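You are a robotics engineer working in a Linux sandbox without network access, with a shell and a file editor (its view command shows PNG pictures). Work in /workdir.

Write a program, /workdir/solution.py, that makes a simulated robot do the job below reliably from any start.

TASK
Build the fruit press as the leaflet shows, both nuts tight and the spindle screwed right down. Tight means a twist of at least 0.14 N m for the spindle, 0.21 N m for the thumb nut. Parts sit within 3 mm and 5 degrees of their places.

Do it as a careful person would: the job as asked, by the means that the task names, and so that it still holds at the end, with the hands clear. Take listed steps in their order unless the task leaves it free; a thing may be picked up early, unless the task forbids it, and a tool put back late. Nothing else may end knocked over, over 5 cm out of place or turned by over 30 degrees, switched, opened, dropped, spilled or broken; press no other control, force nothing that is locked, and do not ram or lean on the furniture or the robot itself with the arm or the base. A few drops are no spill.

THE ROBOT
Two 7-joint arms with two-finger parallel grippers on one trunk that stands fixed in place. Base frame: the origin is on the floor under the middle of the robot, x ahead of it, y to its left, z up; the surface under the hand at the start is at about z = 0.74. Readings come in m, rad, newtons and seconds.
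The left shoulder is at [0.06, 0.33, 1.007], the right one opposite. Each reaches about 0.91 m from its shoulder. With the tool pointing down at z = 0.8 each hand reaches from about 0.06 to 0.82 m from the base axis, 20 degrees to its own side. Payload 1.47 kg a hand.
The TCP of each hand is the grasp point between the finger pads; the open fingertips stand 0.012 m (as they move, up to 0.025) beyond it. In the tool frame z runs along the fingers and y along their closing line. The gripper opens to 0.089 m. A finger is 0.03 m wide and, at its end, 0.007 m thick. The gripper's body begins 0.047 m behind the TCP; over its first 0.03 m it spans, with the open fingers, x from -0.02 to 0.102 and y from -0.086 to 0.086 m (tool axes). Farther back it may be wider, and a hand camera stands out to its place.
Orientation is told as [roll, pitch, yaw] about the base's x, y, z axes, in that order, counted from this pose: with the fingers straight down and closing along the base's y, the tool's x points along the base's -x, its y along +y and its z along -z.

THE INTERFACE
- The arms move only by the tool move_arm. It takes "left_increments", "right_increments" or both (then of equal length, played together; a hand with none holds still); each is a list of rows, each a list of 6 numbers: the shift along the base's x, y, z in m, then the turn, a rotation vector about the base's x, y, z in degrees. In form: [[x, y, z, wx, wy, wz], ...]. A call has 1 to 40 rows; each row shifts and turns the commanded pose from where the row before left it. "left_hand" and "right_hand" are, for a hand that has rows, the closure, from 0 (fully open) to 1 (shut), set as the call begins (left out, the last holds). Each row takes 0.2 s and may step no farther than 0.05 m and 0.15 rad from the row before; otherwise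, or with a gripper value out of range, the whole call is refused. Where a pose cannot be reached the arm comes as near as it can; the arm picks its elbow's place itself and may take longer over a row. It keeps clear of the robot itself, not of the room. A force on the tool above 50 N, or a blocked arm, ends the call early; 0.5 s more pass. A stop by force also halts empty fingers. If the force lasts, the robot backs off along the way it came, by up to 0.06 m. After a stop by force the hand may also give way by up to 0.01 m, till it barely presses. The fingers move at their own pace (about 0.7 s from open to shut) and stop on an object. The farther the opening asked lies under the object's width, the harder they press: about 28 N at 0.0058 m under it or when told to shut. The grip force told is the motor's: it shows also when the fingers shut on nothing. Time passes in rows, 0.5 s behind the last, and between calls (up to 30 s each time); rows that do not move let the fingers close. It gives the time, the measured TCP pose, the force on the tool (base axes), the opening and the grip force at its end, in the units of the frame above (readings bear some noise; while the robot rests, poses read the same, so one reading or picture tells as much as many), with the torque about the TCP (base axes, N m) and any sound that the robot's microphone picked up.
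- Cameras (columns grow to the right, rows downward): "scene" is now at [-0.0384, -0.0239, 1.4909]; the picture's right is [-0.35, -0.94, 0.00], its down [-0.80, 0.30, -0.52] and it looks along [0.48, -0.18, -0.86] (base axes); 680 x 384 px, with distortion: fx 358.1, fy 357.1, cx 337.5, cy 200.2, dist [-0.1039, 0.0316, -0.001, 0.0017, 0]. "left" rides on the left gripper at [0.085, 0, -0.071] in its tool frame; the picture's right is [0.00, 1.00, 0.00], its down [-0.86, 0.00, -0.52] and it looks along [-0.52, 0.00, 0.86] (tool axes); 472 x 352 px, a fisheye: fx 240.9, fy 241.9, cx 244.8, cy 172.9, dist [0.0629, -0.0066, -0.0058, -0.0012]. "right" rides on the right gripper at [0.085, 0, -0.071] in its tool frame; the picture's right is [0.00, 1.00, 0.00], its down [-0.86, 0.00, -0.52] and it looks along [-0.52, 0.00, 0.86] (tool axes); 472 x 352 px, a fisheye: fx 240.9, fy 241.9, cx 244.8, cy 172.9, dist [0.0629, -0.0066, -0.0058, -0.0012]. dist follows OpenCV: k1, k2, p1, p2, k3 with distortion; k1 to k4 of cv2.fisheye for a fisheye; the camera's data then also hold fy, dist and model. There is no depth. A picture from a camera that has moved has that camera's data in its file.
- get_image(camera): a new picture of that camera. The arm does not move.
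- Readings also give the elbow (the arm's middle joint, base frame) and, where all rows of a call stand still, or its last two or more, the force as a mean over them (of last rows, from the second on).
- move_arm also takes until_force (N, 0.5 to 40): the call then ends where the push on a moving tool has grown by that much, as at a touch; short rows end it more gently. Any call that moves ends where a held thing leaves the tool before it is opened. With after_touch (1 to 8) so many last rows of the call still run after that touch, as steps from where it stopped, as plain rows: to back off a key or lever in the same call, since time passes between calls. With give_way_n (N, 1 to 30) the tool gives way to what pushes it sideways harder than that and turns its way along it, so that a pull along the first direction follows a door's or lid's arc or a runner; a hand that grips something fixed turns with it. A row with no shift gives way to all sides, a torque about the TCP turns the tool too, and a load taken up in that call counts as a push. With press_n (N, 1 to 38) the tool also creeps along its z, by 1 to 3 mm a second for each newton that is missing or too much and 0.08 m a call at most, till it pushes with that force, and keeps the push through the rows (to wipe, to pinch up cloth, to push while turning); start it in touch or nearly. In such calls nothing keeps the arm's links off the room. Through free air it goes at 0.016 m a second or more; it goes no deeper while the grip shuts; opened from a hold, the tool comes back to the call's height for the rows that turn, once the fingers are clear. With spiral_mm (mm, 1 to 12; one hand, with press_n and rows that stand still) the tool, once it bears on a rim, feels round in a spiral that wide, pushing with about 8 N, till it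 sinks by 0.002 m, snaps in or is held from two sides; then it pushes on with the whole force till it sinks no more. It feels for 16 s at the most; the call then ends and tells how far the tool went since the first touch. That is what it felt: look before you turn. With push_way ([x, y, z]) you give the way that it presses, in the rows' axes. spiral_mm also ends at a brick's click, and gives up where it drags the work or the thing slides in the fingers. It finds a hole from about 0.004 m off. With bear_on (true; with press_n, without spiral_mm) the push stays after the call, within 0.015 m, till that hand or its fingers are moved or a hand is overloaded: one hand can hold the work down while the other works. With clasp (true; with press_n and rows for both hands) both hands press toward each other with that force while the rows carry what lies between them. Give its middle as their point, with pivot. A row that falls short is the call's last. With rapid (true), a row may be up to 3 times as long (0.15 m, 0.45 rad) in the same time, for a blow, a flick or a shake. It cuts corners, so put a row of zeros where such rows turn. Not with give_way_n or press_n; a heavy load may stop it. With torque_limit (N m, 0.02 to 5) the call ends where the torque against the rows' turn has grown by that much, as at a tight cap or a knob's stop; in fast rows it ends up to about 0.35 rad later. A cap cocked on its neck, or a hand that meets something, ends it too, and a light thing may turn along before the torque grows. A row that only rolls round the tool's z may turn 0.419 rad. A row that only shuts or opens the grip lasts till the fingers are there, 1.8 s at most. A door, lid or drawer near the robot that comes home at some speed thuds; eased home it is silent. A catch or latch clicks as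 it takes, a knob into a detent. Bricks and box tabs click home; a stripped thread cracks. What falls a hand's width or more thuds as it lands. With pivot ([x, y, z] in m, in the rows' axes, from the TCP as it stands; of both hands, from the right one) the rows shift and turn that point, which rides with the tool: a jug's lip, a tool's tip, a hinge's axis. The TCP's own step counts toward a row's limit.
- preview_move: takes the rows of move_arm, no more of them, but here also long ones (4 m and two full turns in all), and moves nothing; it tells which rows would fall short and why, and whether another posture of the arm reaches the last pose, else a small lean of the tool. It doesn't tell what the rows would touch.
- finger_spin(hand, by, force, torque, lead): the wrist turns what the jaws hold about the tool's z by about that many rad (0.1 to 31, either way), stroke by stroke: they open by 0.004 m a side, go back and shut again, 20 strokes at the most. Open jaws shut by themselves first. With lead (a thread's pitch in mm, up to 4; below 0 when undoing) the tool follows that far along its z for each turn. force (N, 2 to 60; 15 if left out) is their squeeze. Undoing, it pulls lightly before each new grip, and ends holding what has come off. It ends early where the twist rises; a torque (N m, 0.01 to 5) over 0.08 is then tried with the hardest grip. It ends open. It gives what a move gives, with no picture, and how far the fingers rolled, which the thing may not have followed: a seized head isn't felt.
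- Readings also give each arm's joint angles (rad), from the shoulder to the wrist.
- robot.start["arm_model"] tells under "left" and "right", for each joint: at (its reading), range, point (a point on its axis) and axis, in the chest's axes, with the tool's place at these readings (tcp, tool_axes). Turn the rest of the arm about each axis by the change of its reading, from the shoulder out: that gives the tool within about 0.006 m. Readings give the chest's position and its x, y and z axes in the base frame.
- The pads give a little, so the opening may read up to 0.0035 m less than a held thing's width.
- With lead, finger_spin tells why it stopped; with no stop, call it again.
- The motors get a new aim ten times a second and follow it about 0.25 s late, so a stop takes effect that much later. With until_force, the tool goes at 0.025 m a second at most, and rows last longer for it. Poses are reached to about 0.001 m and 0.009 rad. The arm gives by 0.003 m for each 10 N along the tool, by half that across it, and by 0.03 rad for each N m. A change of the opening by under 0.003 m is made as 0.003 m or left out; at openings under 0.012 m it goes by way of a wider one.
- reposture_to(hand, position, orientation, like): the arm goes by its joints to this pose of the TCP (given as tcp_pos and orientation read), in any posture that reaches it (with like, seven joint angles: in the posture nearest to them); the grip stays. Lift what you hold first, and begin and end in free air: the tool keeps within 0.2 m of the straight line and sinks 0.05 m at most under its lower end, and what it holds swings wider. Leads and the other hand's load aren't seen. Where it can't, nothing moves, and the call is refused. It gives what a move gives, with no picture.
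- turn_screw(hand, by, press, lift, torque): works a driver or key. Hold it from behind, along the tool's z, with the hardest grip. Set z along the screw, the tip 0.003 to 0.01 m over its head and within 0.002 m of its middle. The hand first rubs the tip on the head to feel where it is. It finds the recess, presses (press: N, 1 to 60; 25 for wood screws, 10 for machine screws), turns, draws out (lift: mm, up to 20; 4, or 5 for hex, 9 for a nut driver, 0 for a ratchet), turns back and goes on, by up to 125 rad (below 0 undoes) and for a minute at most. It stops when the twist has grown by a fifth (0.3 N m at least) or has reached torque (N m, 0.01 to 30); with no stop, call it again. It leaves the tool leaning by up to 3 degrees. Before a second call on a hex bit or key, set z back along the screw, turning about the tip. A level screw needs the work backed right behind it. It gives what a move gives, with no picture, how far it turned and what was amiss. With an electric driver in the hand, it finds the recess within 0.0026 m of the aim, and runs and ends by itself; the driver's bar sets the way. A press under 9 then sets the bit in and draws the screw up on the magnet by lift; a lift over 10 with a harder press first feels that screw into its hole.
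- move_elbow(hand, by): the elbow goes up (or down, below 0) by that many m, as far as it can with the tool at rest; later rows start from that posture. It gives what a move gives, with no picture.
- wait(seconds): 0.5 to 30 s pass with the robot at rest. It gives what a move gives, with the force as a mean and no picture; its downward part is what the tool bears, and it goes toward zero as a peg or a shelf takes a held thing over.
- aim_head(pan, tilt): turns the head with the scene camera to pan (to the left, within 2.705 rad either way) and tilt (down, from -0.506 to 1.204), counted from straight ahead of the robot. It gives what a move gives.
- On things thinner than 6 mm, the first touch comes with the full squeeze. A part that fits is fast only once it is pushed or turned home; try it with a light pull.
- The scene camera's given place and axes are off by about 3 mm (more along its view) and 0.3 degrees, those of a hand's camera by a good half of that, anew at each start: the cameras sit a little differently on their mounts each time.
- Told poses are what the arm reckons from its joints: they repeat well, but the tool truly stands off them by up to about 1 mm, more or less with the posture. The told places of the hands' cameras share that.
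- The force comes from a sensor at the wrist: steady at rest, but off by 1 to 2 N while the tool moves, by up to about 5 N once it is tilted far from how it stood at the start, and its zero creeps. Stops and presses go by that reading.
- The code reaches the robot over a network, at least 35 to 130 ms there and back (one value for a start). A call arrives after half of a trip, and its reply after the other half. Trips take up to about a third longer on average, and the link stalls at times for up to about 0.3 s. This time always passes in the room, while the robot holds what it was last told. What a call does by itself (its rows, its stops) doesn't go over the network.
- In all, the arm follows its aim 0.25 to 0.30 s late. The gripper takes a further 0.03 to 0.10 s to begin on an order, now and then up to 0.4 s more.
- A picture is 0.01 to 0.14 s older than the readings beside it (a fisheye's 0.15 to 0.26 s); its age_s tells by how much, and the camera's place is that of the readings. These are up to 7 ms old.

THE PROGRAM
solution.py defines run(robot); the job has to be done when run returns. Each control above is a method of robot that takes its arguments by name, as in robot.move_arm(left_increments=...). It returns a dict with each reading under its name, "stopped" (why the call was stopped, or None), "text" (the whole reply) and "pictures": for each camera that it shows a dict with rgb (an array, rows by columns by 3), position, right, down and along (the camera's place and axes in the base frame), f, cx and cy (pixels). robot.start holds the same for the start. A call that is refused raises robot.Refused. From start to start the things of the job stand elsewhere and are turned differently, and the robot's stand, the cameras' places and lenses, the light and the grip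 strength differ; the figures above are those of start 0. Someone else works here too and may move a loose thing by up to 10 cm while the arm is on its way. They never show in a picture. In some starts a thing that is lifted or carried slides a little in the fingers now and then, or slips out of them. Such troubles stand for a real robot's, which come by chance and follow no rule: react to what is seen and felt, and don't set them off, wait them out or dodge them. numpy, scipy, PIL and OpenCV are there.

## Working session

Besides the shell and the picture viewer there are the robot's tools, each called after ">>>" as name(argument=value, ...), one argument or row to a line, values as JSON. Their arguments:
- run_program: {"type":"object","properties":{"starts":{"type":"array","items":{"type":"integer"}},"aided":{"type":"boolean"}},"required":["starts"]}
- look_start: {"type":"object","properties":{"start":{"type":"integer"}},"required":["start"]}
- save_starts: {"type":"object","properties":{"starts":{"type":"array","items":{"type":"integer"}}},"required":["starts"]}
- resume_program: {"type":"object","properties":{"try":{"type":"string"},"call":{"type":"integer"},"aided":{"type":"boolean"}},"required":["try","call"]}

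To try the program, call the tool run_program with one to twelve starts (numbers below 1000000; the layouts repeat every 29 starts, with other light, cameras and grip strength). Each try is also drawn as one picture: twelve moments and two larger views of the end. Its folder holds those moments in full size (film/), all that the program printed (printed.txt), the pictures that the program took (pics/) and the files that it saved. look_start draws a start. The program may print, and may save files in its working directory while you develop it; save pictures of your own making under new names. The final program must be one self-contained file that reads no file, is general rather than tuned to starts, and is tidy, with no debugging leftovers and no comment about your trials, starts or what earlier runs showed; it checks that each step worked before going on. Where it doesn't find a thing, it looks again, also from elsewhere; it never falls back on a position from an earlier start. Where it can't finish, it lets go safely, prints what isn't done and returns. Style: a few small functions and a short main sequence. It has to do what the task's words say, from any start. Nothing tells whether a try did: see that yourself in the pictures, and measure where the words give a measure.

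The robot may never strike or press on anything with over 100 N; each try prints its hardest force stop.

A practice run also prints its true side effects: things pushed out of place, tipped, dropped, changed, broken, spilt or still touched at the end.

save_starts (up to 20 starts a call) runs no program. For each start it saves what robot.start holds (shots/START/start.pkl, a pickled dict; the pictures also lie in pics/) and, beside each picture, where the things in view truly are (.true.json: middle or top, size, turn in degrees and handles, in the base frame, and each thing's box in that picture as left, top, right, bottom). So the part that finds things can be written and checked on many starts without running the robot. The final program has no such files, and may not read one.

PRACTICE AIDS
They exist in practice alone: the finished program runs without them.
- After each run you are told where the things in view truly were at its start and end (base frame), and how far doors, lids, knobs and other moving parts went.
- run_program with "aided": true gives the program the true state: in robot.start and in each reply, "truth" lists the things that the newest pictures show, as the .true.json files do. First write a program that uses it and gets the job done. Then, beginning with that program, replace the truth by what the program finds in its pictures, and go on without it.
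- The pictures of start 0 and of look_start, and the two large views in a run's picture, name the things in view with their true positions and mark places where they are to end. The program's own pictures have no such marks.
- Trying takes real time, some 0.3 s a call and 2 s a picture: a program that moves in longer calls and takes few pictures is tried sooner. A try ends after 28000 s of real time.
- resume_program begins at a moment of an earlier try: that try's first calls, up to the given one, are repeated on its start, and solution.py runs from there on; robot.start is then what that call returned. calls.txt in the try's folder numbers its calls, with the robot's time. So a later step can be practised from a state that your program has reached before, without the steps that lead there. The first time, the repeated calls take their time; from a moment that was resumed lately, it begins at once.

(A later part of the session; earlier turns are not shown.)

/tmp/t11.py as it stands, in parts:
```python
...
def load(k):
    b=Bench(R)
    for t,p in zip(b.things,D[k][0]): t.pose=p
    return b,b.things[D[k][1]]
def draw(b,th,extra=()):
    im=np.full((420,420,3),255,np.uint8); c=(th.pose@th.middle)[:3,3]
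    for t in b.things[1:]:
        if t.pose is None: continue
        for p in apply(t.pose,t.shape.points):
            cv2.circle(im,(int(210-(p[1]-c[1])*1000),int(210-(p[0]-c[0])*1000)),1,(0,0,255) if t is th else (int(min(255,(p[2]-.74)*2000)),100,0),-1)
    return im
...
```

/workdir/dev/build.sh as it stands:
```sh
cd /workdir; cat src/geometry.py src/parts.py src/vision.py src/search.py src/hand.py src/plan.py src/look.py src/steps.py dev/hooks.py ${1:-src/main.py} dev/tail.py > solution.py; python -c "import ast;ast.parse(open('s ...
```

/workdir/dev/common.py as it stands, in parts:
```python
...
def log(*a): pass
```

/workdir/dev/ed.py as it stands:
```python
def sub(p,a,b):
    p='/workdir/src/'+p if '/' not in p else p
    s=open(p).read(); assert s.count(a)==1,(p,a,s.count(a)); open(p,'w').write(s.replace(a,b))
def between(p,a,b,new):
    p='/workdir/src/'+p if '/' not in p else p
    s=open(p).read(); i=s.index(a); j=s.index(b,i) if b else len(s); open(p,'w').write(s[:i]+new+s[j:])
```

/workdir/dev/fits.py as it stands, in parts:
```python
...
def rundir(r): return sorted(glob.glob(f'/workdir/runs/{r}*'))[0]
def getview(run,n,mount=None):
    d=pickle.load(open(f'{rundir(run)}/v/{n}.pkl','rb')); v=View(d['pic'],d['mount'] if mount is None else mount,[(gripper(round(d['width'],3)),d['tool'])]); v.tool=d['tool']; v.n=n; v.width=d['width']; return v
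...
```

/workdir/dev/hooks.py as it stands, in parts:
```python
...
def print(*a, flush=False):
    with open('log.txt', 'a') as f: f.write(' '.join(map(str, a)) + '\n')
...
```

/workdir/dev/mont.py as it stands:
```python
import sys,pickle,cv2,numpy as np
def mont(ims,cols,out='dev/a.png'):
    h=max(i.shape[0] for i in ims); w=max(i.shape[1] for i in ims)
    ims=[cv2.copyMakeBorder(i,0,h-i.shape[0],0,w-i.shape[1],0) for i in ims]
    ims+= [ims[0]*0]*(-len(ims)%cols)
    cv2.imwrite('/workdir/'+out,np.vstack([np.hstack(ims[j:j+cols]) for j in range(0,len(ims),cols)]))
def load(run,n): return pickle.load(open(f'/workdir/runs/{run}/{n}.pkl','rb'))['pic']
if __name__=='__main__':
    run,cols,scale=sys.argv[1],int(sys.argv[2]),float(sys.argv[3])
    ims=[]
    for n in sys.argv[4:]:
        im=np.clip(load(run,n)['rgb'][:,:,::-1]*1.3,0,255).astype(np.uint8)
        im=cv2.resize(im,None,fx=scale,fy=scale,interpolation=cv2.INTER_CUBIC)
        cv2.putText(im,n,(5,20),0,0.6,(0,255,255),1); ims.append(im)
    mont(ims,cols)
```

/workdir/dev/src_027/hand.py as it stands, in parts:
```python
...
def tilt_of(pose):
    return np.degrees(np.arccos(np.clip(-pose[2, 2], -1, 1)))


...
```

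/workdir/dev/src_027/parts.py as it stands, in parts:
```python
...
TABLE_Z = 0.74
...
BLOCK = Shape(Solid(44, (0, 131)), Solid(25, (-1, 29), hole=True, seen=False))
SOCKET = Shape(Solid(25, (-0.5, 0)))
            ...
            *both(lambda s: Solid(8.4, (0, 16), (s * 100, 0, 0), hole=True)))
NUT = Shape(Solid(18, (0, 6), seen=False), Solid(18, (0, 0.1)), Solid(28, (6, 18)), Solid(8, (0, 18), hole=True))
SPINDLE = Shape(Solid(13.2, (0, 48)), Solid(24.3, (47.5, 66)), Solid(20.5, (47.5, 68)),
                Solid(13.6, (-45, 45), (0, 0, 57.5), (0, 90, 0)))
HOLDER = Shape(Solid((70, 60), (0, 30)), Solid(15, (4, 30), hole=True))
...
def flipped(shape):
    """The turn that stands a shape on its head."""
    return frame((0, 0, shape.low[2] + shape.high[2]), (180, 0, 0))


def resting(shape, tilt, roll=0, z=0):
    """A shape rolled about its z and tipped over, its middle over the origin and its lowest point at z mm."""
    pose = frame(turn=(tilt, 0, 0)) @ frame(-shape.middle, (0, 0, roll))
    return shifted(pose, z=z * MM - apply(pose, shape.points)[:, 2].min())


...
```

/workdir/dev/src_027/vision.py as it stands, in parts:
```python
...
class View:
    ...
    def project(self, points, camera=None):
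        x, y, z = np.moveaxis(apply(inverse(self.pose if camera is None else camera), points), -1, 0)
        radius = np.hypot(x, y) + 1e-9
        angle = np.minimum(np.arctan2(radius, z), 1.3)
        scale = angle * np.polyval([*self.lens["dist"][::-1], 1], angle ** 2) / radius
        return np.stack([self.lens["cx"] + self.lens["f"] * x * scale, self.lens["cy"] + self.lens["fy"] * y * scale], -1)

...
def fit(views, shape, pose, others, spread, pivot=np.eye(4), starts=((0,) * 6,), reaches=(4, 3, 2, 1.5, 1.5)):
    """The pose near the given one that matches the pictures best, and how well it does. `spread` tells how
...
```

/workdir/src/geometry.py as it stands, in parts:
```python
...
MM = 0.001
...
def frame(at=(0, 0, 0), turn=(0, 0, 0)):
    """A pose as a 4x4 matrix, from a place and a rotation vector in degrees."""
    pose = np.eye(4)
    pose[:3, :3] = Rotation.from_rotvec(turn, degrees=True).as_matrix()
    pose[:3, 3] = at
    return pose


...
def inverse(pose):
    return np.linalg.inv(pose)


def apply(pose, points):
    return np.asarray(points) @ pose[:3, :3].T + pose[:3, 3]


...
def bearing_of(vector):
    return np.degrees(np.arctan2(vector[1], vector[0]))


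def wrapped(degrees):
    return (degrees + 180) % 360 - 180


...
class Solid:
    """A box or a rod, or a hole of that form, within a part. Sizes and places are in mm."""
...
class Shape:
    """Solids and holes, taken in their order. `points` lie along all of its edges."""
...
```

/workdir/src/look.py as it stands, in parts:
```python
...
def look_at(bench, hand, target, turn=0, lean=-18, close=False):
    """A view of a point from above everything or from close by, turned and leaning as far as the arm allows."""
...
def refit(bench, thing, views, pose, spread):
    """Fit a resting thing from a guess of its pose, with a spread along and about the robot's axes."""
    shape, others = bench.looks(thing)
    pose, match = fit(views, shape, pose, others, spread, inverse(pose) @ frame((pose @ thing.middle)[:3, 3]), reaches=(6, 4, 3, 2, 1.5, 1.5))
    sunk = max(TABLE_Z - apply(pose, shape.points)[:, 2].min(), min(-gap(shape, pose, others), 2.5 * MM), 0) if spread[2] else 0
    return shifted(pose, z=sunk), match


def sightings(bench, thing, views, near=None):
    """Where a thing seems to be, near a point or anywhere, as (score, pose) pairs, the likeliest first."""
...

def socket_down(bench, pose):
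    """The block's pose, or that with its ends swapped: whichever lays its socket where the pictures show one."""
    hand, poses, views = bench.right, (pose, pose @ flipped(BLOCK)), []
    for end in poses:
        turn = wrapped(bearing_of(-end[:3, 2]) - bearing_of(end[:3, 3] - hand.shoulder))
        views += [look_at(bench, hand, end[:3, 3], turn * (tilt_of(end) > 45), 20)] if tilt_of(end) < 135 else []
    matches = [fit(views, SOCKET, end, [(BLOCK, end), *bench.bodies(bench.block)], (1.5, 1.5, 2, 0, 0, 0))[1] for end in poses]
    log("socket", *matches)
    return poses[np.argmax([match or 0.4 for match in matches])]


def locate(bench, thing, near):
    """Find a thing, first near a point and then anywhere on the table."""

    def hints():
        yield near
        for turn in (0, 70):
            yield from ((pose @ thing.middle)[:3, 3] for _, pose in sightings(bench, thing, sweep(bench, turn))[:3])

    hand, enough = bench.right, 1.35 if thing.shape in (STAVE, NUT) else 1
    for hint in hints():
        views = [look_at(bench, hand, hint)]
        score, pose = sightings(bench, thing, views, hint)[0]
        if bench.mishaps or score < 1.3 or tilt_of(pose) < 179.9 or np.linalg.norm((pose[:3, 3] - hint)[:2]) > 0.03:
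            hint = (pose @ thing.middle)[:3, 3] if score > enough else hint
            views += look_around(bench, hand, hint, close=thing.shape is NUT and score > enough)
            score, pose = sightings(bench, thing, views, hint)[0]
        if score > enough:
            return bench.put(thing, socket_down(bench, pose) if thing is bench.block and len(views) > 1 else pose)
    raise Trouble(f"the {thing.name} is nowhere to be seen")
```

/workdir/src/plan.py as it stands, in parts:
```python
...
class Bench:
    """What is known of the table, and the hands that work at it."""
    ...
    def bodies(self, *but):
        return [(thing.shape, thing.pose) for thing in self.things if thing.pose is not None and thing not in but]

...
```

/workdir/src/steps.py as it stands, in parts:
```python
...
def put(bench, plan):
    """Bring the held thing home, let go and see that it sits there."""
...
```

```bash
cd /workdir; cat dev/fits.py; ls runs/028_start9/v | sort -n | tr '\n' ' '; cut -c1-190 runs/028_start9/log.txt | sed -n 150,260p
```

```text
"""usage: fits.py run cols size sel...   sel = view numbers (all fits of that view) ; rN = raw view"""
import sys; sys.path.insert(0,'/workdir/dev')
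from common import *
def rundir(r): return sorted(glob.glob(f'/workdir/runs/{r}*'))[0]
def getview(run,n,mount=None):
    d=pickle.load(open(f'{rundir(run)}/v/{n}.pkl','rb')); v=View(d['pic'],d['mount'] if mount is None else mount,[(gripper(round(d['width'],3)),d['tool'])]); v.tool=d['tool']; v.n=n; v.width=d['width']; return v
def fits(run):
    out=[]
    with open(f'{rundir(run)}/fits.pkl','rb') as f:
        while True:
            try: out.append(pickle.load(f))
            except EOFError: return out
def others(f): return [(globals()[s],p) for s,p in f['others']]
if __name__=='__main__':
    run,cols,size=sys.argv[1],int(sys.argv[2]),int(sys.argv[3]); ims=[]; F=fits(run)
    for a in sys.argv[4:]:
        if a[0]=='r':
            a,_,box=a.partition(':'); box=list(map(int,box.split(','))) if box else None
            ims.append(draw(getview(run,int(a[1:])),[],size=size,name=a,box=box)); continue
        for f in F:
            if f['views']==[int(a)]:
                ims.append(draw(getview(run,int(a),f['mount']),[(globals()[f['shape']],f['pose'])],others(f),size=size,name=f"{a} {f['shape']} {f['match']:.2f}",step=3*MM))
    mont(ims,cols)
6.pkl 8.pkl 10.pkl 12.pkl 14.pkl 16.pkl 18.pkl 20.pkl 22.pkl 26.pkl 28.pkl 30.pkl 32.pkl 34.pkl 45.pkl 47.pkl 49.pkl 51.pkl 55.pkl 57.pkl 59.pkl 63.pkl 65.pkl 67.pkl 69.pkl 71.pkl 73.pkl 85.pkl 87.pkl 89.pkl 93.pkl 95.pkl 97.pkl 101.pkl 107.pkl 109.pkl 111.pkl 113.pkl 115.pkl 117.pkl 119.pkl 121.pkl 134.pkl 140.pkl 142.pkl 144.pkl 146.pkl 148.pkl 150.pkl 152.pkl 154.pkl 168.pkl 174.pkl 176.pkl 191.pkl 193.pkl 195.pkl 197.pkl 203.pkl 205.pkl 207.pkl 213.pkl 215.pkl 226.pkl 232.pkl 234.pkl 236.pkl 238.pkl 244.pkl 246.pkl 248.pkl 250.pkl 252.pkl 254.pkl 266.pkl 268.pkl 270.pkl 272.pkl 274.pkl 276.pkl 278.pkl 282.pkl 284.pkl 286.pkl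 288.pkl 290.pkl 292.pkl 303.pkl 305.pkl 307.pkl 309.pkl 311.pkl 313.pkl 315.pkl 319.pkl 321.pkl 334.pkl 336.pkl 338.pkl 340.pkl 342.pkl 344.pkl 346.pkl 357.pkl 359.pkl 368.pkl 370.pkl 372.pkl 374.pkl 376.pkl 378.pkl 390.pkl 392.pkl 394.pkl 396.pkl 398.pkl 400.pkl 404.pkl 406.pkl 408.pkl 410.pkl 412.pkl 418.pkl 420.pkl 433.pkl 435.pkl 446.pkl 448.pkl 450.pkl 452.pkl 454.pkl 456.pkl 467.pkl 469.pkl 471.pkl 473.pkl 475.pkl 481.pkl 483.pkl 485.pkl 487.pkl 491.pkl 493.pkl 506.pkl 508.pkl 510.pkl 520.pkl 522.pkl 524.pkl 527.pkl 535.pkl 537.pkl 539.pkl 542.pkl 550.pkl 552.pkl 554.pkl 557.pkl 564.pkl 566.pkl 568.pkl 571.pkl 579.pkl 581.pkl 583.pkl 586.pkl 592.pkl 594.pkl 596.pkl 599.pkl 616.pkl 618.pkl 620.pkl 622.pkl 624.pkl 630.pkl 632.pkl 634.pkl 637.pkl 647.pkl 649.pkl 660.pkl 662.pkl 674.pkl 676.pkl 678.pkl 680.pkl 682.pkl 688.pkl 690.pkl 692.pkl 694.pkl 698.pkl 700.pkl 709.pkl 711.pkl 713.pkl 716.pkl 726.pkl 728.pkl 730.pkl 732.pkl 734.pkl 748.pkl 750.pkl 752.pkl 754.pkl  498  1399s gripped 0.62 22.10 [-0.4 -0.2  0.7]
 503  1421s set down [ 0.61 -0.06  0.61] [-0.3 -0.2  0.6]
 506  1424s sits stave 0.82 [ 0.13  0.87 -1.04] [ 0.15  0.16 -0.07]
 506  1424s PLAN stave base [-55.   0.  34.] r x-0 z80 lean-45 c6.0 tw-11/147 st0.46
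 510  1430s hover stave 0.74 [1.25 1.03 0.33] [ 0.36 -0.16 -0.56]
 516  1437s gripped 1.16 22.10 [-0.1  0.   0.7]
 524  1453s in hand stave 0.70 foot [ 0.29  7.71 -2.11] [ 4.61 -0.33 -0.15] TRUE [0.7  2.6  1.35] tilt 8/4.7
 527  1458s anchor 0.69 [ 0.46 -0.17  0.54] [0.   0.   0.02]
 532  1464s mouth [-0.14  0.01 -1.37] [-0.19  0.24 -0.01] [0.1 0.1 0.8]
 532  1464s touch [-0.14  0.01 14.63] [0.1 0.1 0.8] 22.10 18.93
 539  1472s in hand stave 0.67 foot [ 0.25 -0.26 -0.76] [-0.01 -0.15 -0.08] TRUE [0.12 3.35 2.02] tilt 3/0.3
 542  1476s anchor 0.67 [ 0.48 -0.02  0.43] [0. 0. 0.]
 547  1482s mouth [ 0.57 -0.52 -2.32] [0.09 0.28 0.22] [0.  0.1 0.5]
 547  1482s touch [ 0.57 -0.52 13.68] [0.  0.1 0.5] 22.10 18.73
 554  1490s in hand stave 0.76 foot [0.13 9.08 0.83] [ 5.45 -0.14 -0.15] TRUE [-0.5  -0.35  1.67] tilt 3/5.3
 557  1495s anchor 0.64 [ 0.81 -0.23  0.84] [0.   0.   0.06]
 561  1500s mouth [-0.11 -0.31 -1.58] [ 0.14 -0.17 -0.02] [-0.3  0.2  1.1]
 561  1500s touch [-0.11 -0.31 14.42] [-0.3  0.2  1.1] 22.10 21.12
 568  1508s in hand stave 0.75 foot [ 0.16 -0.17 -0.25] [-0.08 -0.08  0.27] TRUE [-0.69 -0.38  1.9 ] tilt 2/0.1
 571  1512s anchor 0.65 [0.4  0.2  0.72] [ 0.    0.   -0.05]
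 576  1519s mouth [ 0.01  0.1  -1.98] [-0.16  0.04 -0.3 ] [0.1 0.1 0.4]
 576  1519s touch [ 0.01  0.1  14.02] [0.1 0.1 0.4] 22.10 20.95
 583  1526s in hand stave 0.77 foot [ 0.25  0.28 -0.17] [ 0.13 -0.09 -0.04] TRUE [-0.14 -1.03  1.77] tilt 2/0.4
 586  1531s anchor 0.62 [0.09 0.27 0.67] [ 0.    0.   -0.02]
 589  1536s mouth [ 0.3  -0.59 -1.85] [-0.03 -0.29 -0.22] [0.1 0.  0.3]
 589  1536s touch [ 0.3  -0.59 14.15] [0.1 0.  0.3] 22.10 21.30
 596  1543s in hand stave 0.78 foot [ 0.27 -0.49  0.33] [-0.16 -0.1  -0.05] TRUE [-0.57 -0.39  1.64] tilt 2/0.4
 599  1548s anchor 0.65 [0.4  0.05 0.48] [ 0.    0.   -0.02]
 604  1554s mouth [-0.35  0.08 -1.28] [-0.21  0.07 -0.01] [-0.2  0.1  0.8]
 604  1554s touch [-0.35  0.08 14.72] [-0.2  0.1  0.8] 22.10 21.48
stave: it does not go in
 610  1582s set down [-0.12  1.13 -1.32] [-0.4  0.7  0.1]
 616  1590s found stave 1.23+0.66 [364.2   79.23 799.  ] t0 1.22+0.64 [364.55  79.29 795.  ] t0
 622  1618s found stave 1.02+0.69 [364.76  78.95 795.07] t0 1.15+0.65 [364.53  79.05 795.  ] t0
 622  1618s PLAN stave base [-55.   0.  34.] r x4 z87 lean0 c0.7 tw81/55 st0.44
 624  1645s hover stave 0.63 [0.11 0.02 0.  ] [-0.    0.    0.85]
 627  1649s gripped 0.71 12.00 [-0.2  0.2 -0.1]
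 634  1658s in hand stave 0.82 foot [ 0.91 -0.41 -1.37] [ 0.29 -0.76  0.15] TRUE [0.94 1.09 1.38] tilt 0/0.8
 637  1663s anchor 0.70 [0.24 0.25 0.36] [0.   0.   0.04]
 642  1670s mouth [-0.44  0.03 -7.17] [-0.15 -0.05 -0.07] [-0.4  0.1 -0.4]
 643  1672s touch [-0.14  0.23 -1.17] [-0.5  0.1  0.2] 12.00 0.14
 647  1675s sits stave 0.84 [-0.38  1.   -0.86] [ 0.88  0.13 -0.07]
 647  1675s ===== lay
 647  1675s PLAN stave table [ 566.29 -120.24  740.  ] r x0 z87 lean0 c0.7 tw21/-23 st0.60
 649  1681s hover rack 0.63 [-0.36  0.73  0.  ] [ 0.    0.   -0.02]
 652  1685s gripped 1.04 12.00 [-0.4  0.1 -0.1]
 657  1706s set down [0.21 0.14 0.78] [-0.5 -0.2  0.2]
 660  1708s sits stave 0.70 [2.09 0.24 1.13] [ 0.07 -0.4   0.15]
 660  1708s PLAN stave table [ 566.29 -250.24  751.  ] r x1 z80 lean-55 c6.5 tw-55/60 st0.30
 662  1712s hover stave 0.64 [-0.36  0.18  0.  ] [ 0.    0.   -0.09]
 666  1717s gripped 0.68 12.00 [-1.   0.3 -0.5]
 671  1740s set down [ 0.21  0.46 -0.12] [-0.6 -0.2 -0.1]
 674  1742s sits stave 0.68 [ 1.54 -1.01 -0.29] [-0.58  0.44 -0.15]
 676  1746s found stave 1.23+0.76 [ 568.09 -194.98  754.09] t90 1.12+0.72 [ 568.19 -196.09  761.3 ] t84
 682  1776s found stave 1.04+0.64 [ 568.05 -195.05  751.36] t90 1.27+0.64 [ 568.05 -195.05  751.34] t90
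 682  1776s moved [1.76 0.19 0.36] tilt 90.34
 682  1776s ===== drag
 685  1806s dragged right [10.42 59.09  0.  ] 21.24 [-2.4 -2.   8.7] None
 688  1810s found stave 1.24+0.78 [ 579.5  -138.08  764.82] t90 1.24+0.78 [ 579.73 -136.77  754.9 ] t90
 694  1839s found stave 1.04+0.69 [ 580.02 -137.79  751.39] t90 1.28+0.68 [ 580.03 -137.83  751.26] t90
 694  1839s moved [11.97 57.26  0.04] tilt 90.31
 694  1839s ===== stand
 694  1839s PLAN stave base [ 0. 55. 34.] r x-1 z80 lean-45 c6.0 tw56/-61 st0.60
 700  1872s hover stave 0.76 [ 0.03  1.04 -0.61] [-0.39  0.37  0.04]
 706  1879s gripped 0.46 12.00 [-0.4  0.3 -0.4]
 713  1892s in hand stave 0.80 foot [-0.62  0.04 -3.32] [0.06 0.4  0.1 ] TRUE [-0.49  0.64  1.18] tilt 0/0.2
 716  1897s anchor 0.72 [-0.44  0.29  0.65] [ 0.  0. -0.]
 721  1904s mouth [-0.27  0.05 -8.04] [-0.14 -0.09 -0.01] [-0.8  0.4 -0.4]
 722  1905s touch [0.03 0.25 2.16] [-0.9  0.9 -0.1] 12.00 5.35
 726  1909s sits stave 0.70 [ 1.31 -0.44  0.03] [-0.25 -1.    0.3 ]
 726  1909s ===== spindle drag
 728  1912s found spindle 0.60+0.70 [ 331.05 -234.98  751.05] t86 0.61+0.66 [ 331.02 -234.87  752.57] t85
 734  1924s found spindle 0.62+0.75 [ 330.84 -235.22  750.87] t83 0.62+0.73 [ 330.83 -235.24  750.76] t83
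 741  1947s dragged left [ 30.   -51.96   0.  ] 18.89 [-0.5 -0.7  0.6] None
 748  1960s found spindle 0.61+0.79 [ 353.6  -261.94  753.23] t90 0.60+0.65 [ 353.47 -261.79  753.4 ] t90
 754  1972s found spindle 0.64+0.75 [ 353.48 -261.48  753.25] t90 0.64+0.73 [ 353.48 -261.48  752.12] t90
 754  1972s moved [ 22.64 -26.26   2.37] tilt 90.12
```

```bash
cd /workdir; cat dev/common.py | head -60; cat > /tmp/nutfit.py <<'EOF'
import sys; sys.path.insert(0,'/workdir/dev')
from fits import *
R='028_start9'
cases={'up':([338,340,342],(543.2,-45.6),0),'down1':([234,236,238],(541.8,-45.8),180),'down2':([246,248,250],(586.1,-81.3),180),'down3':([284,286,288],(580.55,6.9),180),
 'upfar':([336],(543.2,-45.6),0),'downfar':([232],(541.8,-45.8),180),'downfar2':([244],(586.1,-81.3),180)}
def variants():
    yield 'old',Shape(Solid(18, (0, 6), seen=False), Solid(18, (0, 0.1)), Solid(28, (6, 18)), Solid(8, (0, 18), hole=True))
    for d in (12,13,14,15,16):
        yield f'c{d}',Shape(Solid(d, (0, 6)), Solid(28, (6, 18)), Solid(8, (0, 18), hole=True))
    for h in (6,7,9):
        yield f'h{h}',Shape(Solid(14, (0, 6)), Solid(28, (6, 18)), Solid(h, (0, 18), hole=True))
    for D in (27,29):
        yield f'D{D}',Shape(Solid(14, (0, 6)), Solid(D, (6, 18)), Solid(8, (0, 18), hole=True))
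    for z in (5,7,8):
        yield f'z{z}',Shape(Solid(14, (0, z)), Solid(28, (z, 18)), Solid(8, (0, 18), hole=True))
V={k:[getview(R,n) for n in c[0]] for k,c in cases.items()}
for name,S in variants():
    out=[]
    for k,(ns,xy,t) in cases.items():
        m=[]
        for rest in (np.eye(4),resting(S,180)):
            p=frame((xy[0]*MM,xy[1]*MM,TABLE_Z))@rest
            q,mt=fit(V[k],S,p,[],(3,3,0,0,0,0),inverse(p)@frame(apply(p,S.middle)),reaches=(6,4,3,2,1.5,1.5))
            m.append(mt)
        out.append('%s %.2f/%.2f'%(k,*m))
    print(name,'|'.join(out))
EOF
OMP_NUM_THREADS=1 python -u /tmp/nutfit.py
```

```text
import sys,pickle,json,glob,time
sys.path.insert(0,'/workdir/dev')
from mont import mont,load
import os
for f in ['geometry','parts','vision','search','hand','plan','look','steps']:
    if os.path.exists(f'/workdir/src/{f}.py'): exec(compile(open(f'/workdir/src/{f}.py').read(),f'/workdir/src/{f}.py','exec'))
np.set_printoptions(precision=4,suppress=True,linewidth=170)
def start(i): return pickle.load(open(f'/workdir/shots/{i}/start.pkl','rb'))
def truth(i):
    th={}
    for c in ['scene','left','right']:
        for t in json.load(open(f'/workdir/shots/{i}/pics/000_{c}.true.json'))['things']: th[(t['name'],tuple(t['centre']))]=t
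    return list(th.values())
def yaw(T): return np.degrees(np.arctan2(T[1,0],T[0,0]))
def draw(v,things,others=(),pad=14,step=2*MM,box=None,size=None,scale=3,name='',full=False,gain=1.3):
    pts=[v.project(apply(pose,v.outline(shape,pose,[*others,*[t for t in things if t[1] is not pose]],step)[0])) for shape,pose in things]
    pts=np.vstack(pts) if pts else np.zeros((0,2))
    h,w=v.image.shape[:2]
    if len(pts)==0 or full: lo,hi=np.array([0,0]),np.array([w,h])
    else: lo=np.maximum(pts.min(0)-pad,0).astype(int); hi=np.minimum(pts.max(0)+pad,(w,h)).astype(int)
    if box is not None: lo,hi=np.array(box[:2]),np.array(box[2:])
    if size: scale=size/max(hi-lo)
    im=np.clip(v.lens['rgb'][lo[1]:hi[1],lo[0]:hi[0],::-1]*float(gain),0,255).astype(np.uint8)
    im=cv2.resize(im,None,fx=scale,fy=scale,interpolation=cv2.INTER_CUBIC)
    for p in (pts-lo+.5)*scale-.5: cv2.circle(im,tuple(np.round(p*16).astype(int)),10 if scale>1.5 else 4,(0,255,0),-1,cv2.LINE_AA,4)
    cv2.putText(im,name,(3,14),0,0.5,(0,255,255),1)
    return im
def survey_views(s):
    d=glob.glob(f'/workdir/runs/*_start{s}/survey.pkl')[0]
    return [View(pic,np.eye(4),[(gripper(FULL_OPENING),tool)]) for pic,tool,j in pickle.load(open(d,'rb'))]
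def log(*a): pass
old up 0.74/0.28|down1 0.44/0.57|down2 0.50/0.54|down3 0.42/0.52|upfar 0.95/0.51|downfar 0.75/0.68|downfar2 0.71/0.72
c12 up 0.74/0.35|down1 0.44/0.45|down2 0.50/0.44|down3 0.42/0.43|upfar 0.95/0.60|downfar 0.75/0.61|downfar2 0.71/0.61
c13 up 0.74/0.34|down1 0.44/0.42|down2 0.50/0.40|down3 0.42/0.40|upfar 0.95/0.58|downfar 0.75/0.56|downfar2 0.71/0.56
c14 up 0.74/0.33|down1 0.44/0.42|down2 0.50/0.41|down3 0.42/0.40|upfar 0.95/0.56|downfar 0.75/0.56|downfar2 0.71/0.55
c15 up 0.74/0.33|down1 0.44/0.44|down2 0.50/0.42|down3 0.42/0.42|upfar 0.95/0.54|downfar 0.75/0.57|downfar2 0.71/0.55
c16 up 0.74/0.32|down1 0.44/0.47|down2 0.50/0.47|down3 0.42/0.47|upfar 0.95/0.53|downfar 0.75/0.61|downfar2 0.71/0.59
h6 up 0.66/0.30|down1 0.42/0.41|down2 0.48/0.41|down3 0.41/0.41|upfar 0.95/0.53|downfar 0.66/0.56|downfar2 0.65/0.54
h7 up 0.70/0.30|down1 0.43/0.40|down2 0.50/0.40|down3 0.42/0.42|upfar 0.98/0.56|downfar 0.70/0.56|downfar2 0.67/0.54
h9 up 0.71/0.32|down1 0.46/0.43|down2 0.49/0.42|down3 0.41/0.39|upfar 0.86/0.51|downfar 0.79/0.54|downfar2 0.73/0.56
D27 up 0.58/0.32|down1 0.44/0.41|down2 0.44/0.36|down3 0.40/0.38|upfar 0.86/0.47|downfar 0.70/0.52|downfar2 0.69/0.56
D29 up 0.60/0.36|down1 0.49/0.43|down2 0.45/0.43|down3 0.47/0.41|upfar 0.90/0.57|downfar 0.73/0.56|downfar2 0.68/0.53
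z5 up 0.74/0.36|down1 0.44/0.41|down2 0.52/0.39|down3 0.44/0.42|upfar 0.95/0.56|downfar 0.75/0.55|downfar2 0.70/0.53
z7 up 0.74/0.32|down1 0.44/0.42|down2 0.49/0.41|down3 0.40/0.40|upfar 0.95/0.55|downfar 0.75/0.55|downfar2 0.72/0.56
z8 up 0.73/0.31|down1 0.46/0.42|down2 0.46/0.42|down3 0.38/0.41|upfar 0.95/0.55|downfar 0.75/0.55|downfar2 0.72/0.57
```

```bash
cd /workdir; cat > /tmp/nutv.py <<'EOF'
import sys; sys.path.insert(0,'/workdir/dev')
from fits import *
R='028_start9'
ims=[]
for ns,xy,t in (([338,340,342],(543.2,-45.6),0),([234,236,238],(541.8,-45.8),180),([284,286,288],(580.55,6.9),180)):
    V=[getview(R,n) for n in ns]
    p=frame((xy[0]*MM,xy[1]*MM,TABLE_Z))@(resting(NUT,180) if t else np.eye(4))
    q,mt=fit(V,NUT,p,[],(3,3,0,0,0,0),inverse(p)@frame(apply(p,NUT.middle)),reaches=(6,4,3,2,1.5,1.5))
    for v in V:
        c=v.project(apply(q,NUT.middle)).astype(int); box=[c[0]-35,c[1]-35,c[0]+35,c[1]+35]
        ims.append(draw(v,[],size=240,box=box,name=str(v.n),gain=1.0))
    for v in V:
        c=v.project(apply(q,NUT.middle)).astype(int); box=[c[0]-35,c[1]-35,c[0]+35,c[1]+35]
        ims.append(draw(v,[(NUT,q)],size=240,box=box,name=str(v.n),gain=1.0))
mont(ims,6)
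EOF
OMP_NUM_THREADS=1 python -u /tmp/nutv.py
```

```text
(no output)
```

View /workdir/dev/a.png

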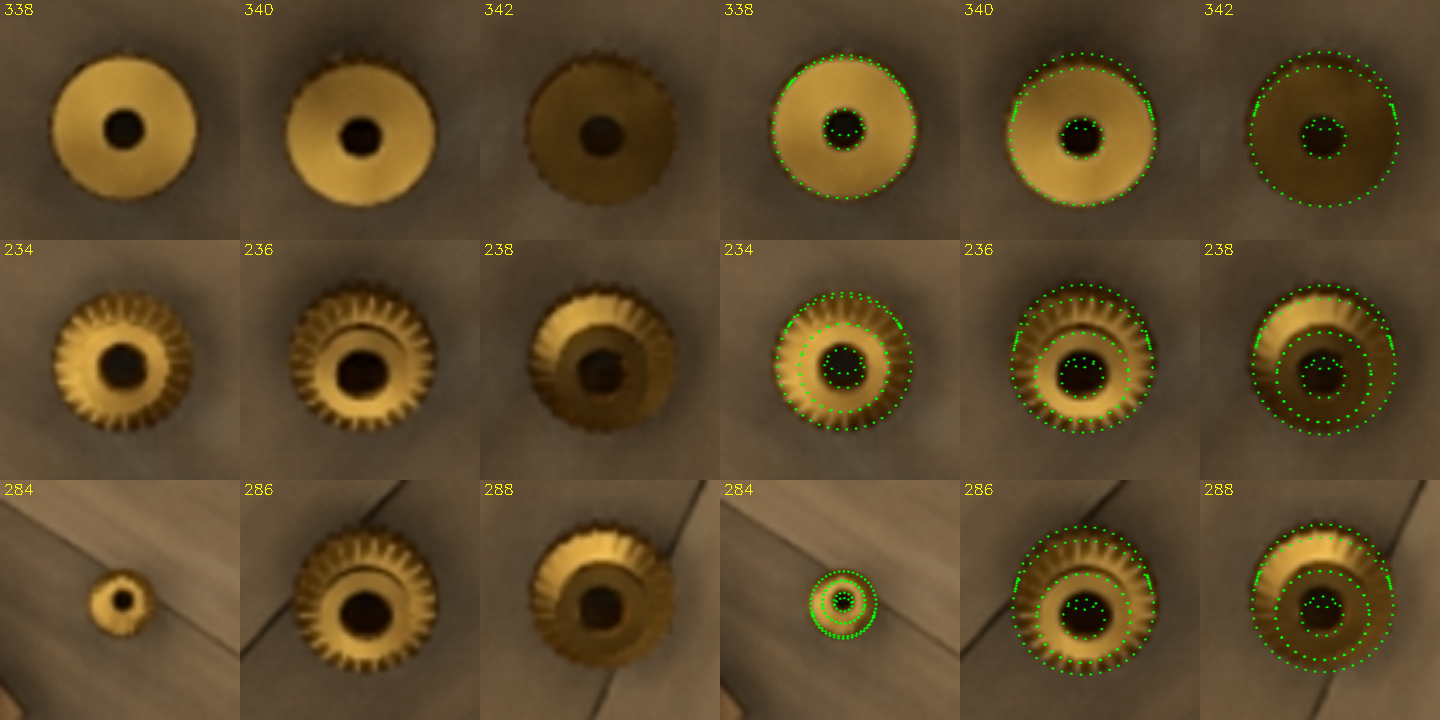

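```bash
cd /workdir; cat > /tmp/nutfit2.py <<'EOF'
import sys; sys.path.insert(0,'/workdir/dev')
from fits import *
R='028_start9'
cases={'up':([338,340,342],(543.2,-45.6),0),'down1':([234,236,238],(541.8,-45.8),180),'down2':([246,248,250],(586.1,-81.3),180),'down3':([284,286,288],(580.55,6.9),180),
 'upfar':([336],(543.2,-45.6),0),'downfar':([232],(541.8,-45.8),180),'downfar2':([244],(586.1,-81.3),180)}
V={k:[getview(R,n) for n in c[0]] for k,c in cases.items()}
for d in (16,17,17.5,18,19):
    S=Shape(Solid(d,(-0.5,0)))
    out=[]
    for k,(ns,xy,t) in cases.items():
        p=frame((xy[0]*MM,xy[1]*MM,TABLE_Z))@resting(NUT,180)
        out.append('%s %.2f'%(k,fit(V[k],S,p,[],(0.5,0.5,0.5,0,0,0),reaches=(2,1.5))[1]))
    print(d,*out)
ims=[]
for n in (65,67,69,95,97,101,146,148,150,47,49,51,193,195,197,305,307,309):
    v=getview(R,n)
    xy={65:(558,-126),95:(320,37),146:(563,-116),47:(562,-122),193:(540,-47),305:(567,-111)}
    k=max(a for a in xy if a<=n); c=v.project(np.array([*xy[k],754])*MM).astype(int); c=np.clip(c,35,(436,316)); box=[c[0]-35,c[1]-35,c[0]+35,c[1]+35]
    ims.append(draw(v,[],size=240,box=box,name=str(v.n),gain=1.0))
mont(ims,6)
EOF
OMP_NUM_THREADS=1 python -u /tmp/nutfit2.py
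```

```text
16 up 0.00 down1 0.33 down2 0.34 down3 0.42 upfar 0.01 downfar 0.46 downfar2 0.45
17 up 0.01 down1 0.47 down2 0.47 down3 0.51 upfar 0.02 downfar 0.54 downfar2 0.62
17.5 up 0.01 down1 0.57 down2 0.53 down3 0.63 upfar 0.02 downfar 0.58 downfar2 0.70
18 up 0.01 down1 0.63 down2 0.60 down3 0.63 upfar 0.03 downfar 0.61 downfar2 0.79
19 up 0.02 down1 0.59 down2 0.63 down3 0.52 upfar 0.04 downfar 0.61 downfar2 0.85
```

View /workdir/dev/a.png

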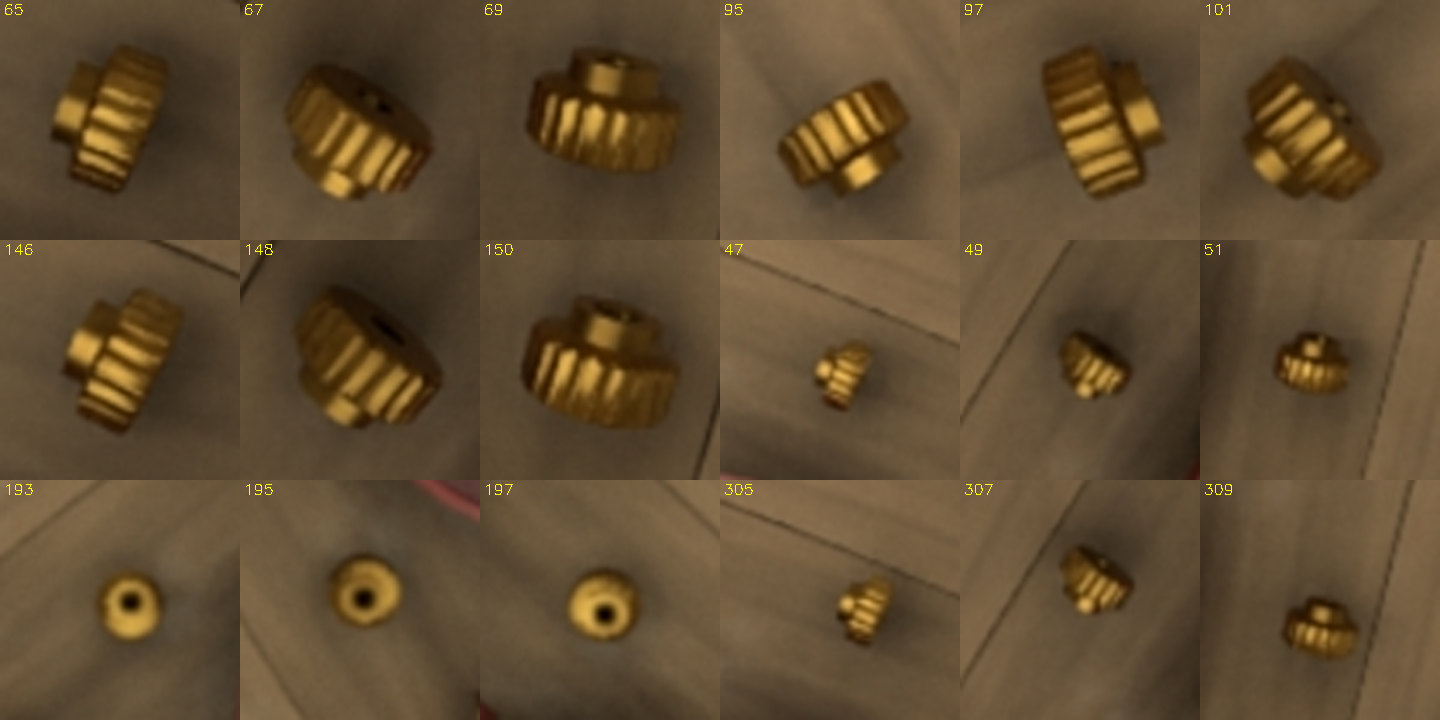

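```bash
cd /workdir; cat > /tmp/nutfit3.py <<'EOF'
import sys; sys.path.insert(0,'/workdir/dev')
from fits import *
R='028_start9'
cases={'s1':([65,67,69],(558,-126)),'s2':([95,97,101],(320,37)),'s3':([146,148,150],(563,-116)),'f1':([47,49,51],(559,-127)),'f2':([305,307,309],(567,-111)),'h1':([73],(558,-126)),'h2':([89],(320,37)),'h3':([142],(563,-116))}
V={k:[getview(R,n) for n in c[0]] for k,c in cases.items()}
def variants():
    yield 'old',Shape(Solid(18, (0, 6), seen=False), Solid(18, (0, 0.1)), Solid(28, (6, 18)), Solid(8, (0, 18), hole=True))
    for d,D,z in ((18,28,6),(18,29,6),(18,28.5,7),(17,28.5,6),(18,28.5,5)):
        yield f'c{d},{D},{z}',Shape(Solid(d, (0, z)), Solid(D, (z, 18)), Solid(8, (0, 18), hole=True))
P={}
S=list(variants())[1][1]
for k,(ns,xy) in cases.items():
    best=(0,None)
    for yaw in range(0,360,20):
        p=frame((xy[0]*MM,xy[1]*MM,TABLE_Z),(0,0,yaw))@resting(S,90)
        q,mt=fit(V[k],S,p,[],(3,3,1,3,3,5),inverse(p)@frame(apply(p,S.middle)),reaches=(8,6,4,3,2,1.5,1.5))
        if mt>best[0]: best=(mt,q)
    P[k]=best[1]; print(k,best[0],apply(best[1],S.middle)*1000,180-tilt_of(best[1]),bearing_of(best[1][:3,2]))
for name,S in variants():
    print(name,*['%s %.2f'%(k,fit(V[k],S,P[k],[],(2,2,1,2,2,2),inverse(P[k])@frame(apply(P[k],S.middle)))[1]) for k in cases])
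S=list(variants())[1][1]
ims=[]
for k in cases:
    for v in V[k]:
        c=v.project(apply(P[k],S.middle)).astype(int); c=np.clip(c,35,(436,316)); box=[c[0]-35,c[1]-35,c[0]+35,c[1]+35]
        ims.append(draw(v,[(S,P[k])],size=240,box=box,name=str(v.n),gain=1.0))
mont(ims,6)
EOF
OMP_NUM_THREADS=1 python -u /tmp/nutfit3.py
```

```text
s1 0.6207951169956749 [ 558.491  -122.0347  754.0087] 90.45005661776072 -88.08474969334763
s2 0.5501874917170868 [320.561   37.3134 754.1705] 93.16346645954923 -92.87382350406709
s3 0.5985909993062571 [ 563.2281 -115.0045  752.7476] 90.09527174619966 -93.29283897272109
f1 0.6585807104998327 [ 558.5351 -122.0522  754.5499] 91.20884613815659 -89.34846187573143
f2 0.6589599151062415 [ 567.7384 -119.3444  754.0847] 88.62434308096857 -92.70244646201088
h1 0.6559308902511085 [ 559.8628 -128.8642  753.0066] 92.79621276079695 90.92205579334679
h2 0.7083219666958116 [317.4467  34.0015 753.6513] 84.36323762961558 79.73379463393307
h3 0.7674861008870103 [ 563.862  -118.0314  754.3658] 90.50553065851072 -92.92157657716186
old s1 0.65 s2 0.53 s3 0.61 f1 0.69 f2 0.71 h1 0.69 h2 0.63 h3 0.79
c18,28,6 s1 0.65 s2 0.55 s3 0.60 f1 0.66 f2 0.68 h1 0.66 h2 0.63 h3 0.79
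c18,29,6 s1 0.66 s2 0.55 s3 0.61 f1 0.71 f2 0.70 h1 0.59 h2 0.63 h3 0.77
c18,28.5,7 s1 0.64 s2 0.51 s3 0.64 f1 0.71 f2 0.70 h1 0.66 h2 0.63 h3 0.79
c17,28.5,6 s1 0.64 s2 0.54 s3 0.59 f1 0.69 f2 0.69 h1 0.65 h2 0.62 h3 0.78
c18,28.5,5 s1 0.55 s2 0.49 s3 0.54 f1 0.66 f2 0.65 h1 0.57 h2 0.63 h3 0.79
```

View /workdir/dev/a.png

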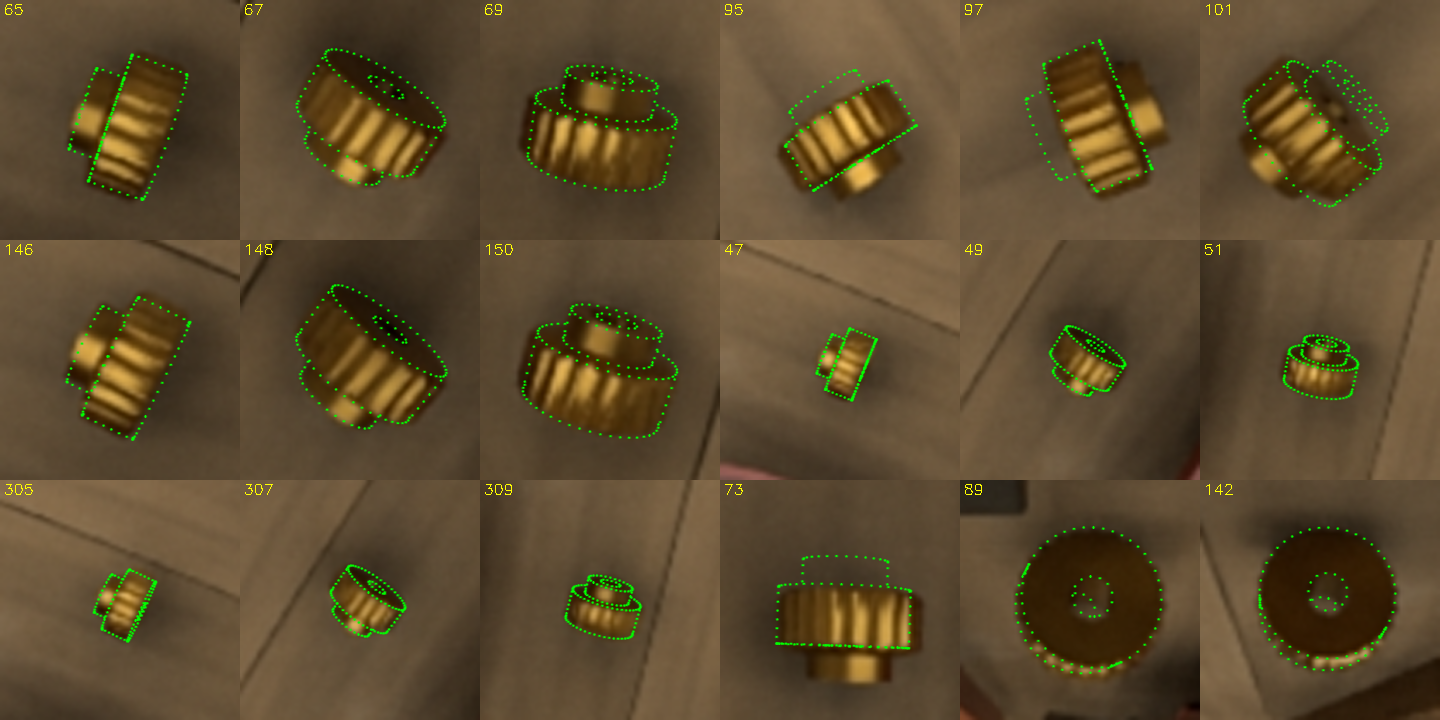

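```bash
cd /workdir; cp -r src dev/src_028; python - <<'EOF'
import sys; sys.path.insert(0,'dev')
from ed import *
sub('parts.py','NUT = Shape(Solid(18, (0, 6), seen=False), Solid(18, (0, 0.1)), Solid(28, (6, 18)), Solid(8, (0, 18), hole=True))\n',
 'NUT = Shape(Solid(18, (0, 6), seen=False), Solid(18, (0, 0.1)), Solid(28, (6, 18)), Solid(8, (0, 18), hole=True))\nBOSS = Shape(Solid(18, (-0.5, 0)))\n')
between('look.py','def socket_down','def locate','''def marked_end(bench, thing, views, mark, poses):
    """Of two poses with the ends swapped, the one that lays the mark of a thing's lower end where the pictures show it."""
    matches = [fit(views, mark, pose, [(thing.shape, pose), *bench.bodies(thing)], (1.5, 1.5, 2, 0, 0, 0))[1] for pose in poses]
    log("mark", *matches)
    return poses[np.argmax([match or 0.4 for match in matches])]


def block_pose(bench, pose):
    hand, poses, views = bench.right, (pose, pose @ flipped(BLOCK)), []
    for end in poses:
        turn = wrapped(bearing_of(-end[:3, 2]) - bearing_of(end[:3, 3] - hand.shoulder))
        views += [look_at(bench, hand, end[:3, 3], turn * (tilt_of(end) > 45), 20)] if tilt_of(end) < 135 else []
    return marked_end(bench, bench.block, views, SOCKET, poses)


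def nut_pose(bench, nut, pose, views):
    lying = abs(pose[2, 2]) < 0.9
    other = pose @ frame((0, 0, 6 * MM * lying)) @ flipped(NUT)
    return marked_end(bench, nut, views, BOSS, (pose, refit(bench, nut, views, other, np.array((3, 3, 2, 3, 3, 3)) * lying)[0]))


''')
sub('look.py','''            return bench.put(thing, socket_down(bench, pose) if thing is bench.block and len(views) > 1 else pose)
''','''            if len(views) > 1 and thing.shape in (BLOCK, NUT):
                pose = block_pose(bench, pose) if thing is bench.block else nut_pose(bench, thing, pose, views)
            return bench.put(thing, pose)
''')
EOF
cat > /tmp/nutfit4.py <<'EOF'
import sys; sys.path.insert(0,'/workdir/dev')
from fits import *
import fits as F, common
common.log=lambda *a: print('   ',*[round(x,2) if isinstance(x,float) else x for x in a])
R='028_start9'
class R0:
    start=start(9)
b=Bench(R0()); st=pickle.load(open(rundir(R)+'/state_survey.pkl','rb'))
for t,p in zip(b.things,st['poses']): t.pose=p
nut=b.nuts[0]; nut.pose=None
cases={'s1':([63,65,67,69],(558,-126)),'s2':([93,95,97,101],(320,37)),'s3':([144,146,148,150],(563,-116)),'f1':([47,49,51],(559,-127)),'f2':([305,307,309],(567,-111)),
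'up':([336,338,340,342],(543.2,-45.6),0),'down1':([232,234,236,238],(541.8,-45.8),180),'down2':([244,246,248,250],(586.1,-81.3),180),'down3':([282,284,286,288],(580.55,6.9),180),'downfar':([193,195,197],(540,-47))}
for k,c in cases.items():
    V=[getview(R,n) for n in c[0]]
    print(k)
    s,p=sightings(b,nut,V,np.array([*c[1],740])*MM)[0]
    q=nut_pose(b,nut,p,V)
    print('   ->',round(s,2),apply(q,NUT.middle)*1000,round(180-tilt_of(q)),round(bearing_of(q[:3,2])))
EOF
OMP_NUM_THREADS=1 python -u /tmp/nutfit4.py
```

```text
s1
    found thumb nut 0.89+0.65 [ 557.5904 -121.9302  754.2136] t89 0.96+0.34 [ 559.726  -124.6985  749.    ] t0
    mark 0.8 0.19
   -> 1.54 [ 557.5904 -121.9302  754.2136] 89 -90
s2
    found thumb nut 0.83+0.53 [320.5146  37.3358 754.3146] t93 0.84+0.34 [318.3633  35.1359 749.    ] t0
    mark 0.18 0.85
   -> 1.36 [319.8164  31.5894 754.0064] 88 88
s3
    found thumb nut 0.82+0.45 [ 563.8971 -116.4381  752.6913] t46 0.91+0.34 [ 564.8945 -117.2468  749.    ] t0
    mark 0.68 0.22
   -> 1.27 [ 563.8971 -116.4381  752.6913] 46 -91
f1
    found thumb nut 0.94+0.57 [ 560.1557 -124.6994  754.9048] t79 0.83+0.59 [ 558.5685 -123.8766  752.682 ] t47
    mark 0.68 0.76
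   -> 1.5 [ 558.8007 -121.8816  754.5755] 92 -89
f2
    found thumb nut 0.97+0.52 [ 567.1484 -122.6255  749.    ] t0 0.93+0.55 [ 566.9523 -122.7342  755.1246] t80Traceback (most recent call last):
  File "/tmp/nutfit4.py", line 17, in <module>
    q=nut_pose(b,nut,p,V)
  File "/workdir/src/look.py", line 137, in nut_pose
    return marked_end(bench, nut, views, BOSS, (pose, refit(bench, nut, views, other, np.array((3, 3, 2, 3, 3, 3)) * lying)[0]))
                                                      ~~~~~^^^^^^^^^^^^^^^^^^^^^^^^^^^^^^^^^^^^^^^^^^^^^^^^^^^^^^^^^^^^^^^^
  File "/workdir/src/look.py", line 82, in refit
    pose, match = fit(views, shape, pose, others, spread, inverse(pose) @ frame((pose @ thing.middle)[:3, 3]), reaches=(6, 4, 3, 2, 1.5, 1.5))
                  ~~~^^^^^^^^^^^^^^^^^^^^^^^^^^^^^^^^^^^^^^^^^^^^^^^^^^^^^^^^^^^^^^^^^^^^^^^^^^^^^^^^^^^^^^^^^^^^^^^^^^^^^^^^^^^^^^^^^^^^^^^^^
  File "/workdir/src/vision.py", line 117, in fit
    tries = [adjust(views, shape, lambda view, v: (nudged(pose, v, pivot), view.pose), spread, others, start, reaches)
             ~~~~~~^^^^^^^^^^^^^^^^^^^^^^^^^^^^^^^^^^^^^^^^^^^^^^^^^^^^^^^^^^^^^^^^^^^^^^^^^^^^^^^^^^^^^^^^^^^^^^^^^^^
  File "/workdir/src/vision.py", line 105, in adjust
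    return values, float(np.average(clarity * np.exp(-(gaps - slopes @ change) ** 2), weights=leverage))
                         ~~~~~~~~~~^^^^^^^^^^^^^^^^^^^^^^^^^^^^^^^^^^^^^^^^^^^^^^^^^^^^^^^^^^^^^^^^^^^^
    raise ZeroDivisionError(
        "Weights sum to zero, can't be normalized")
ZeroDivisionError: Weights sum to zero, can't be normalized
```

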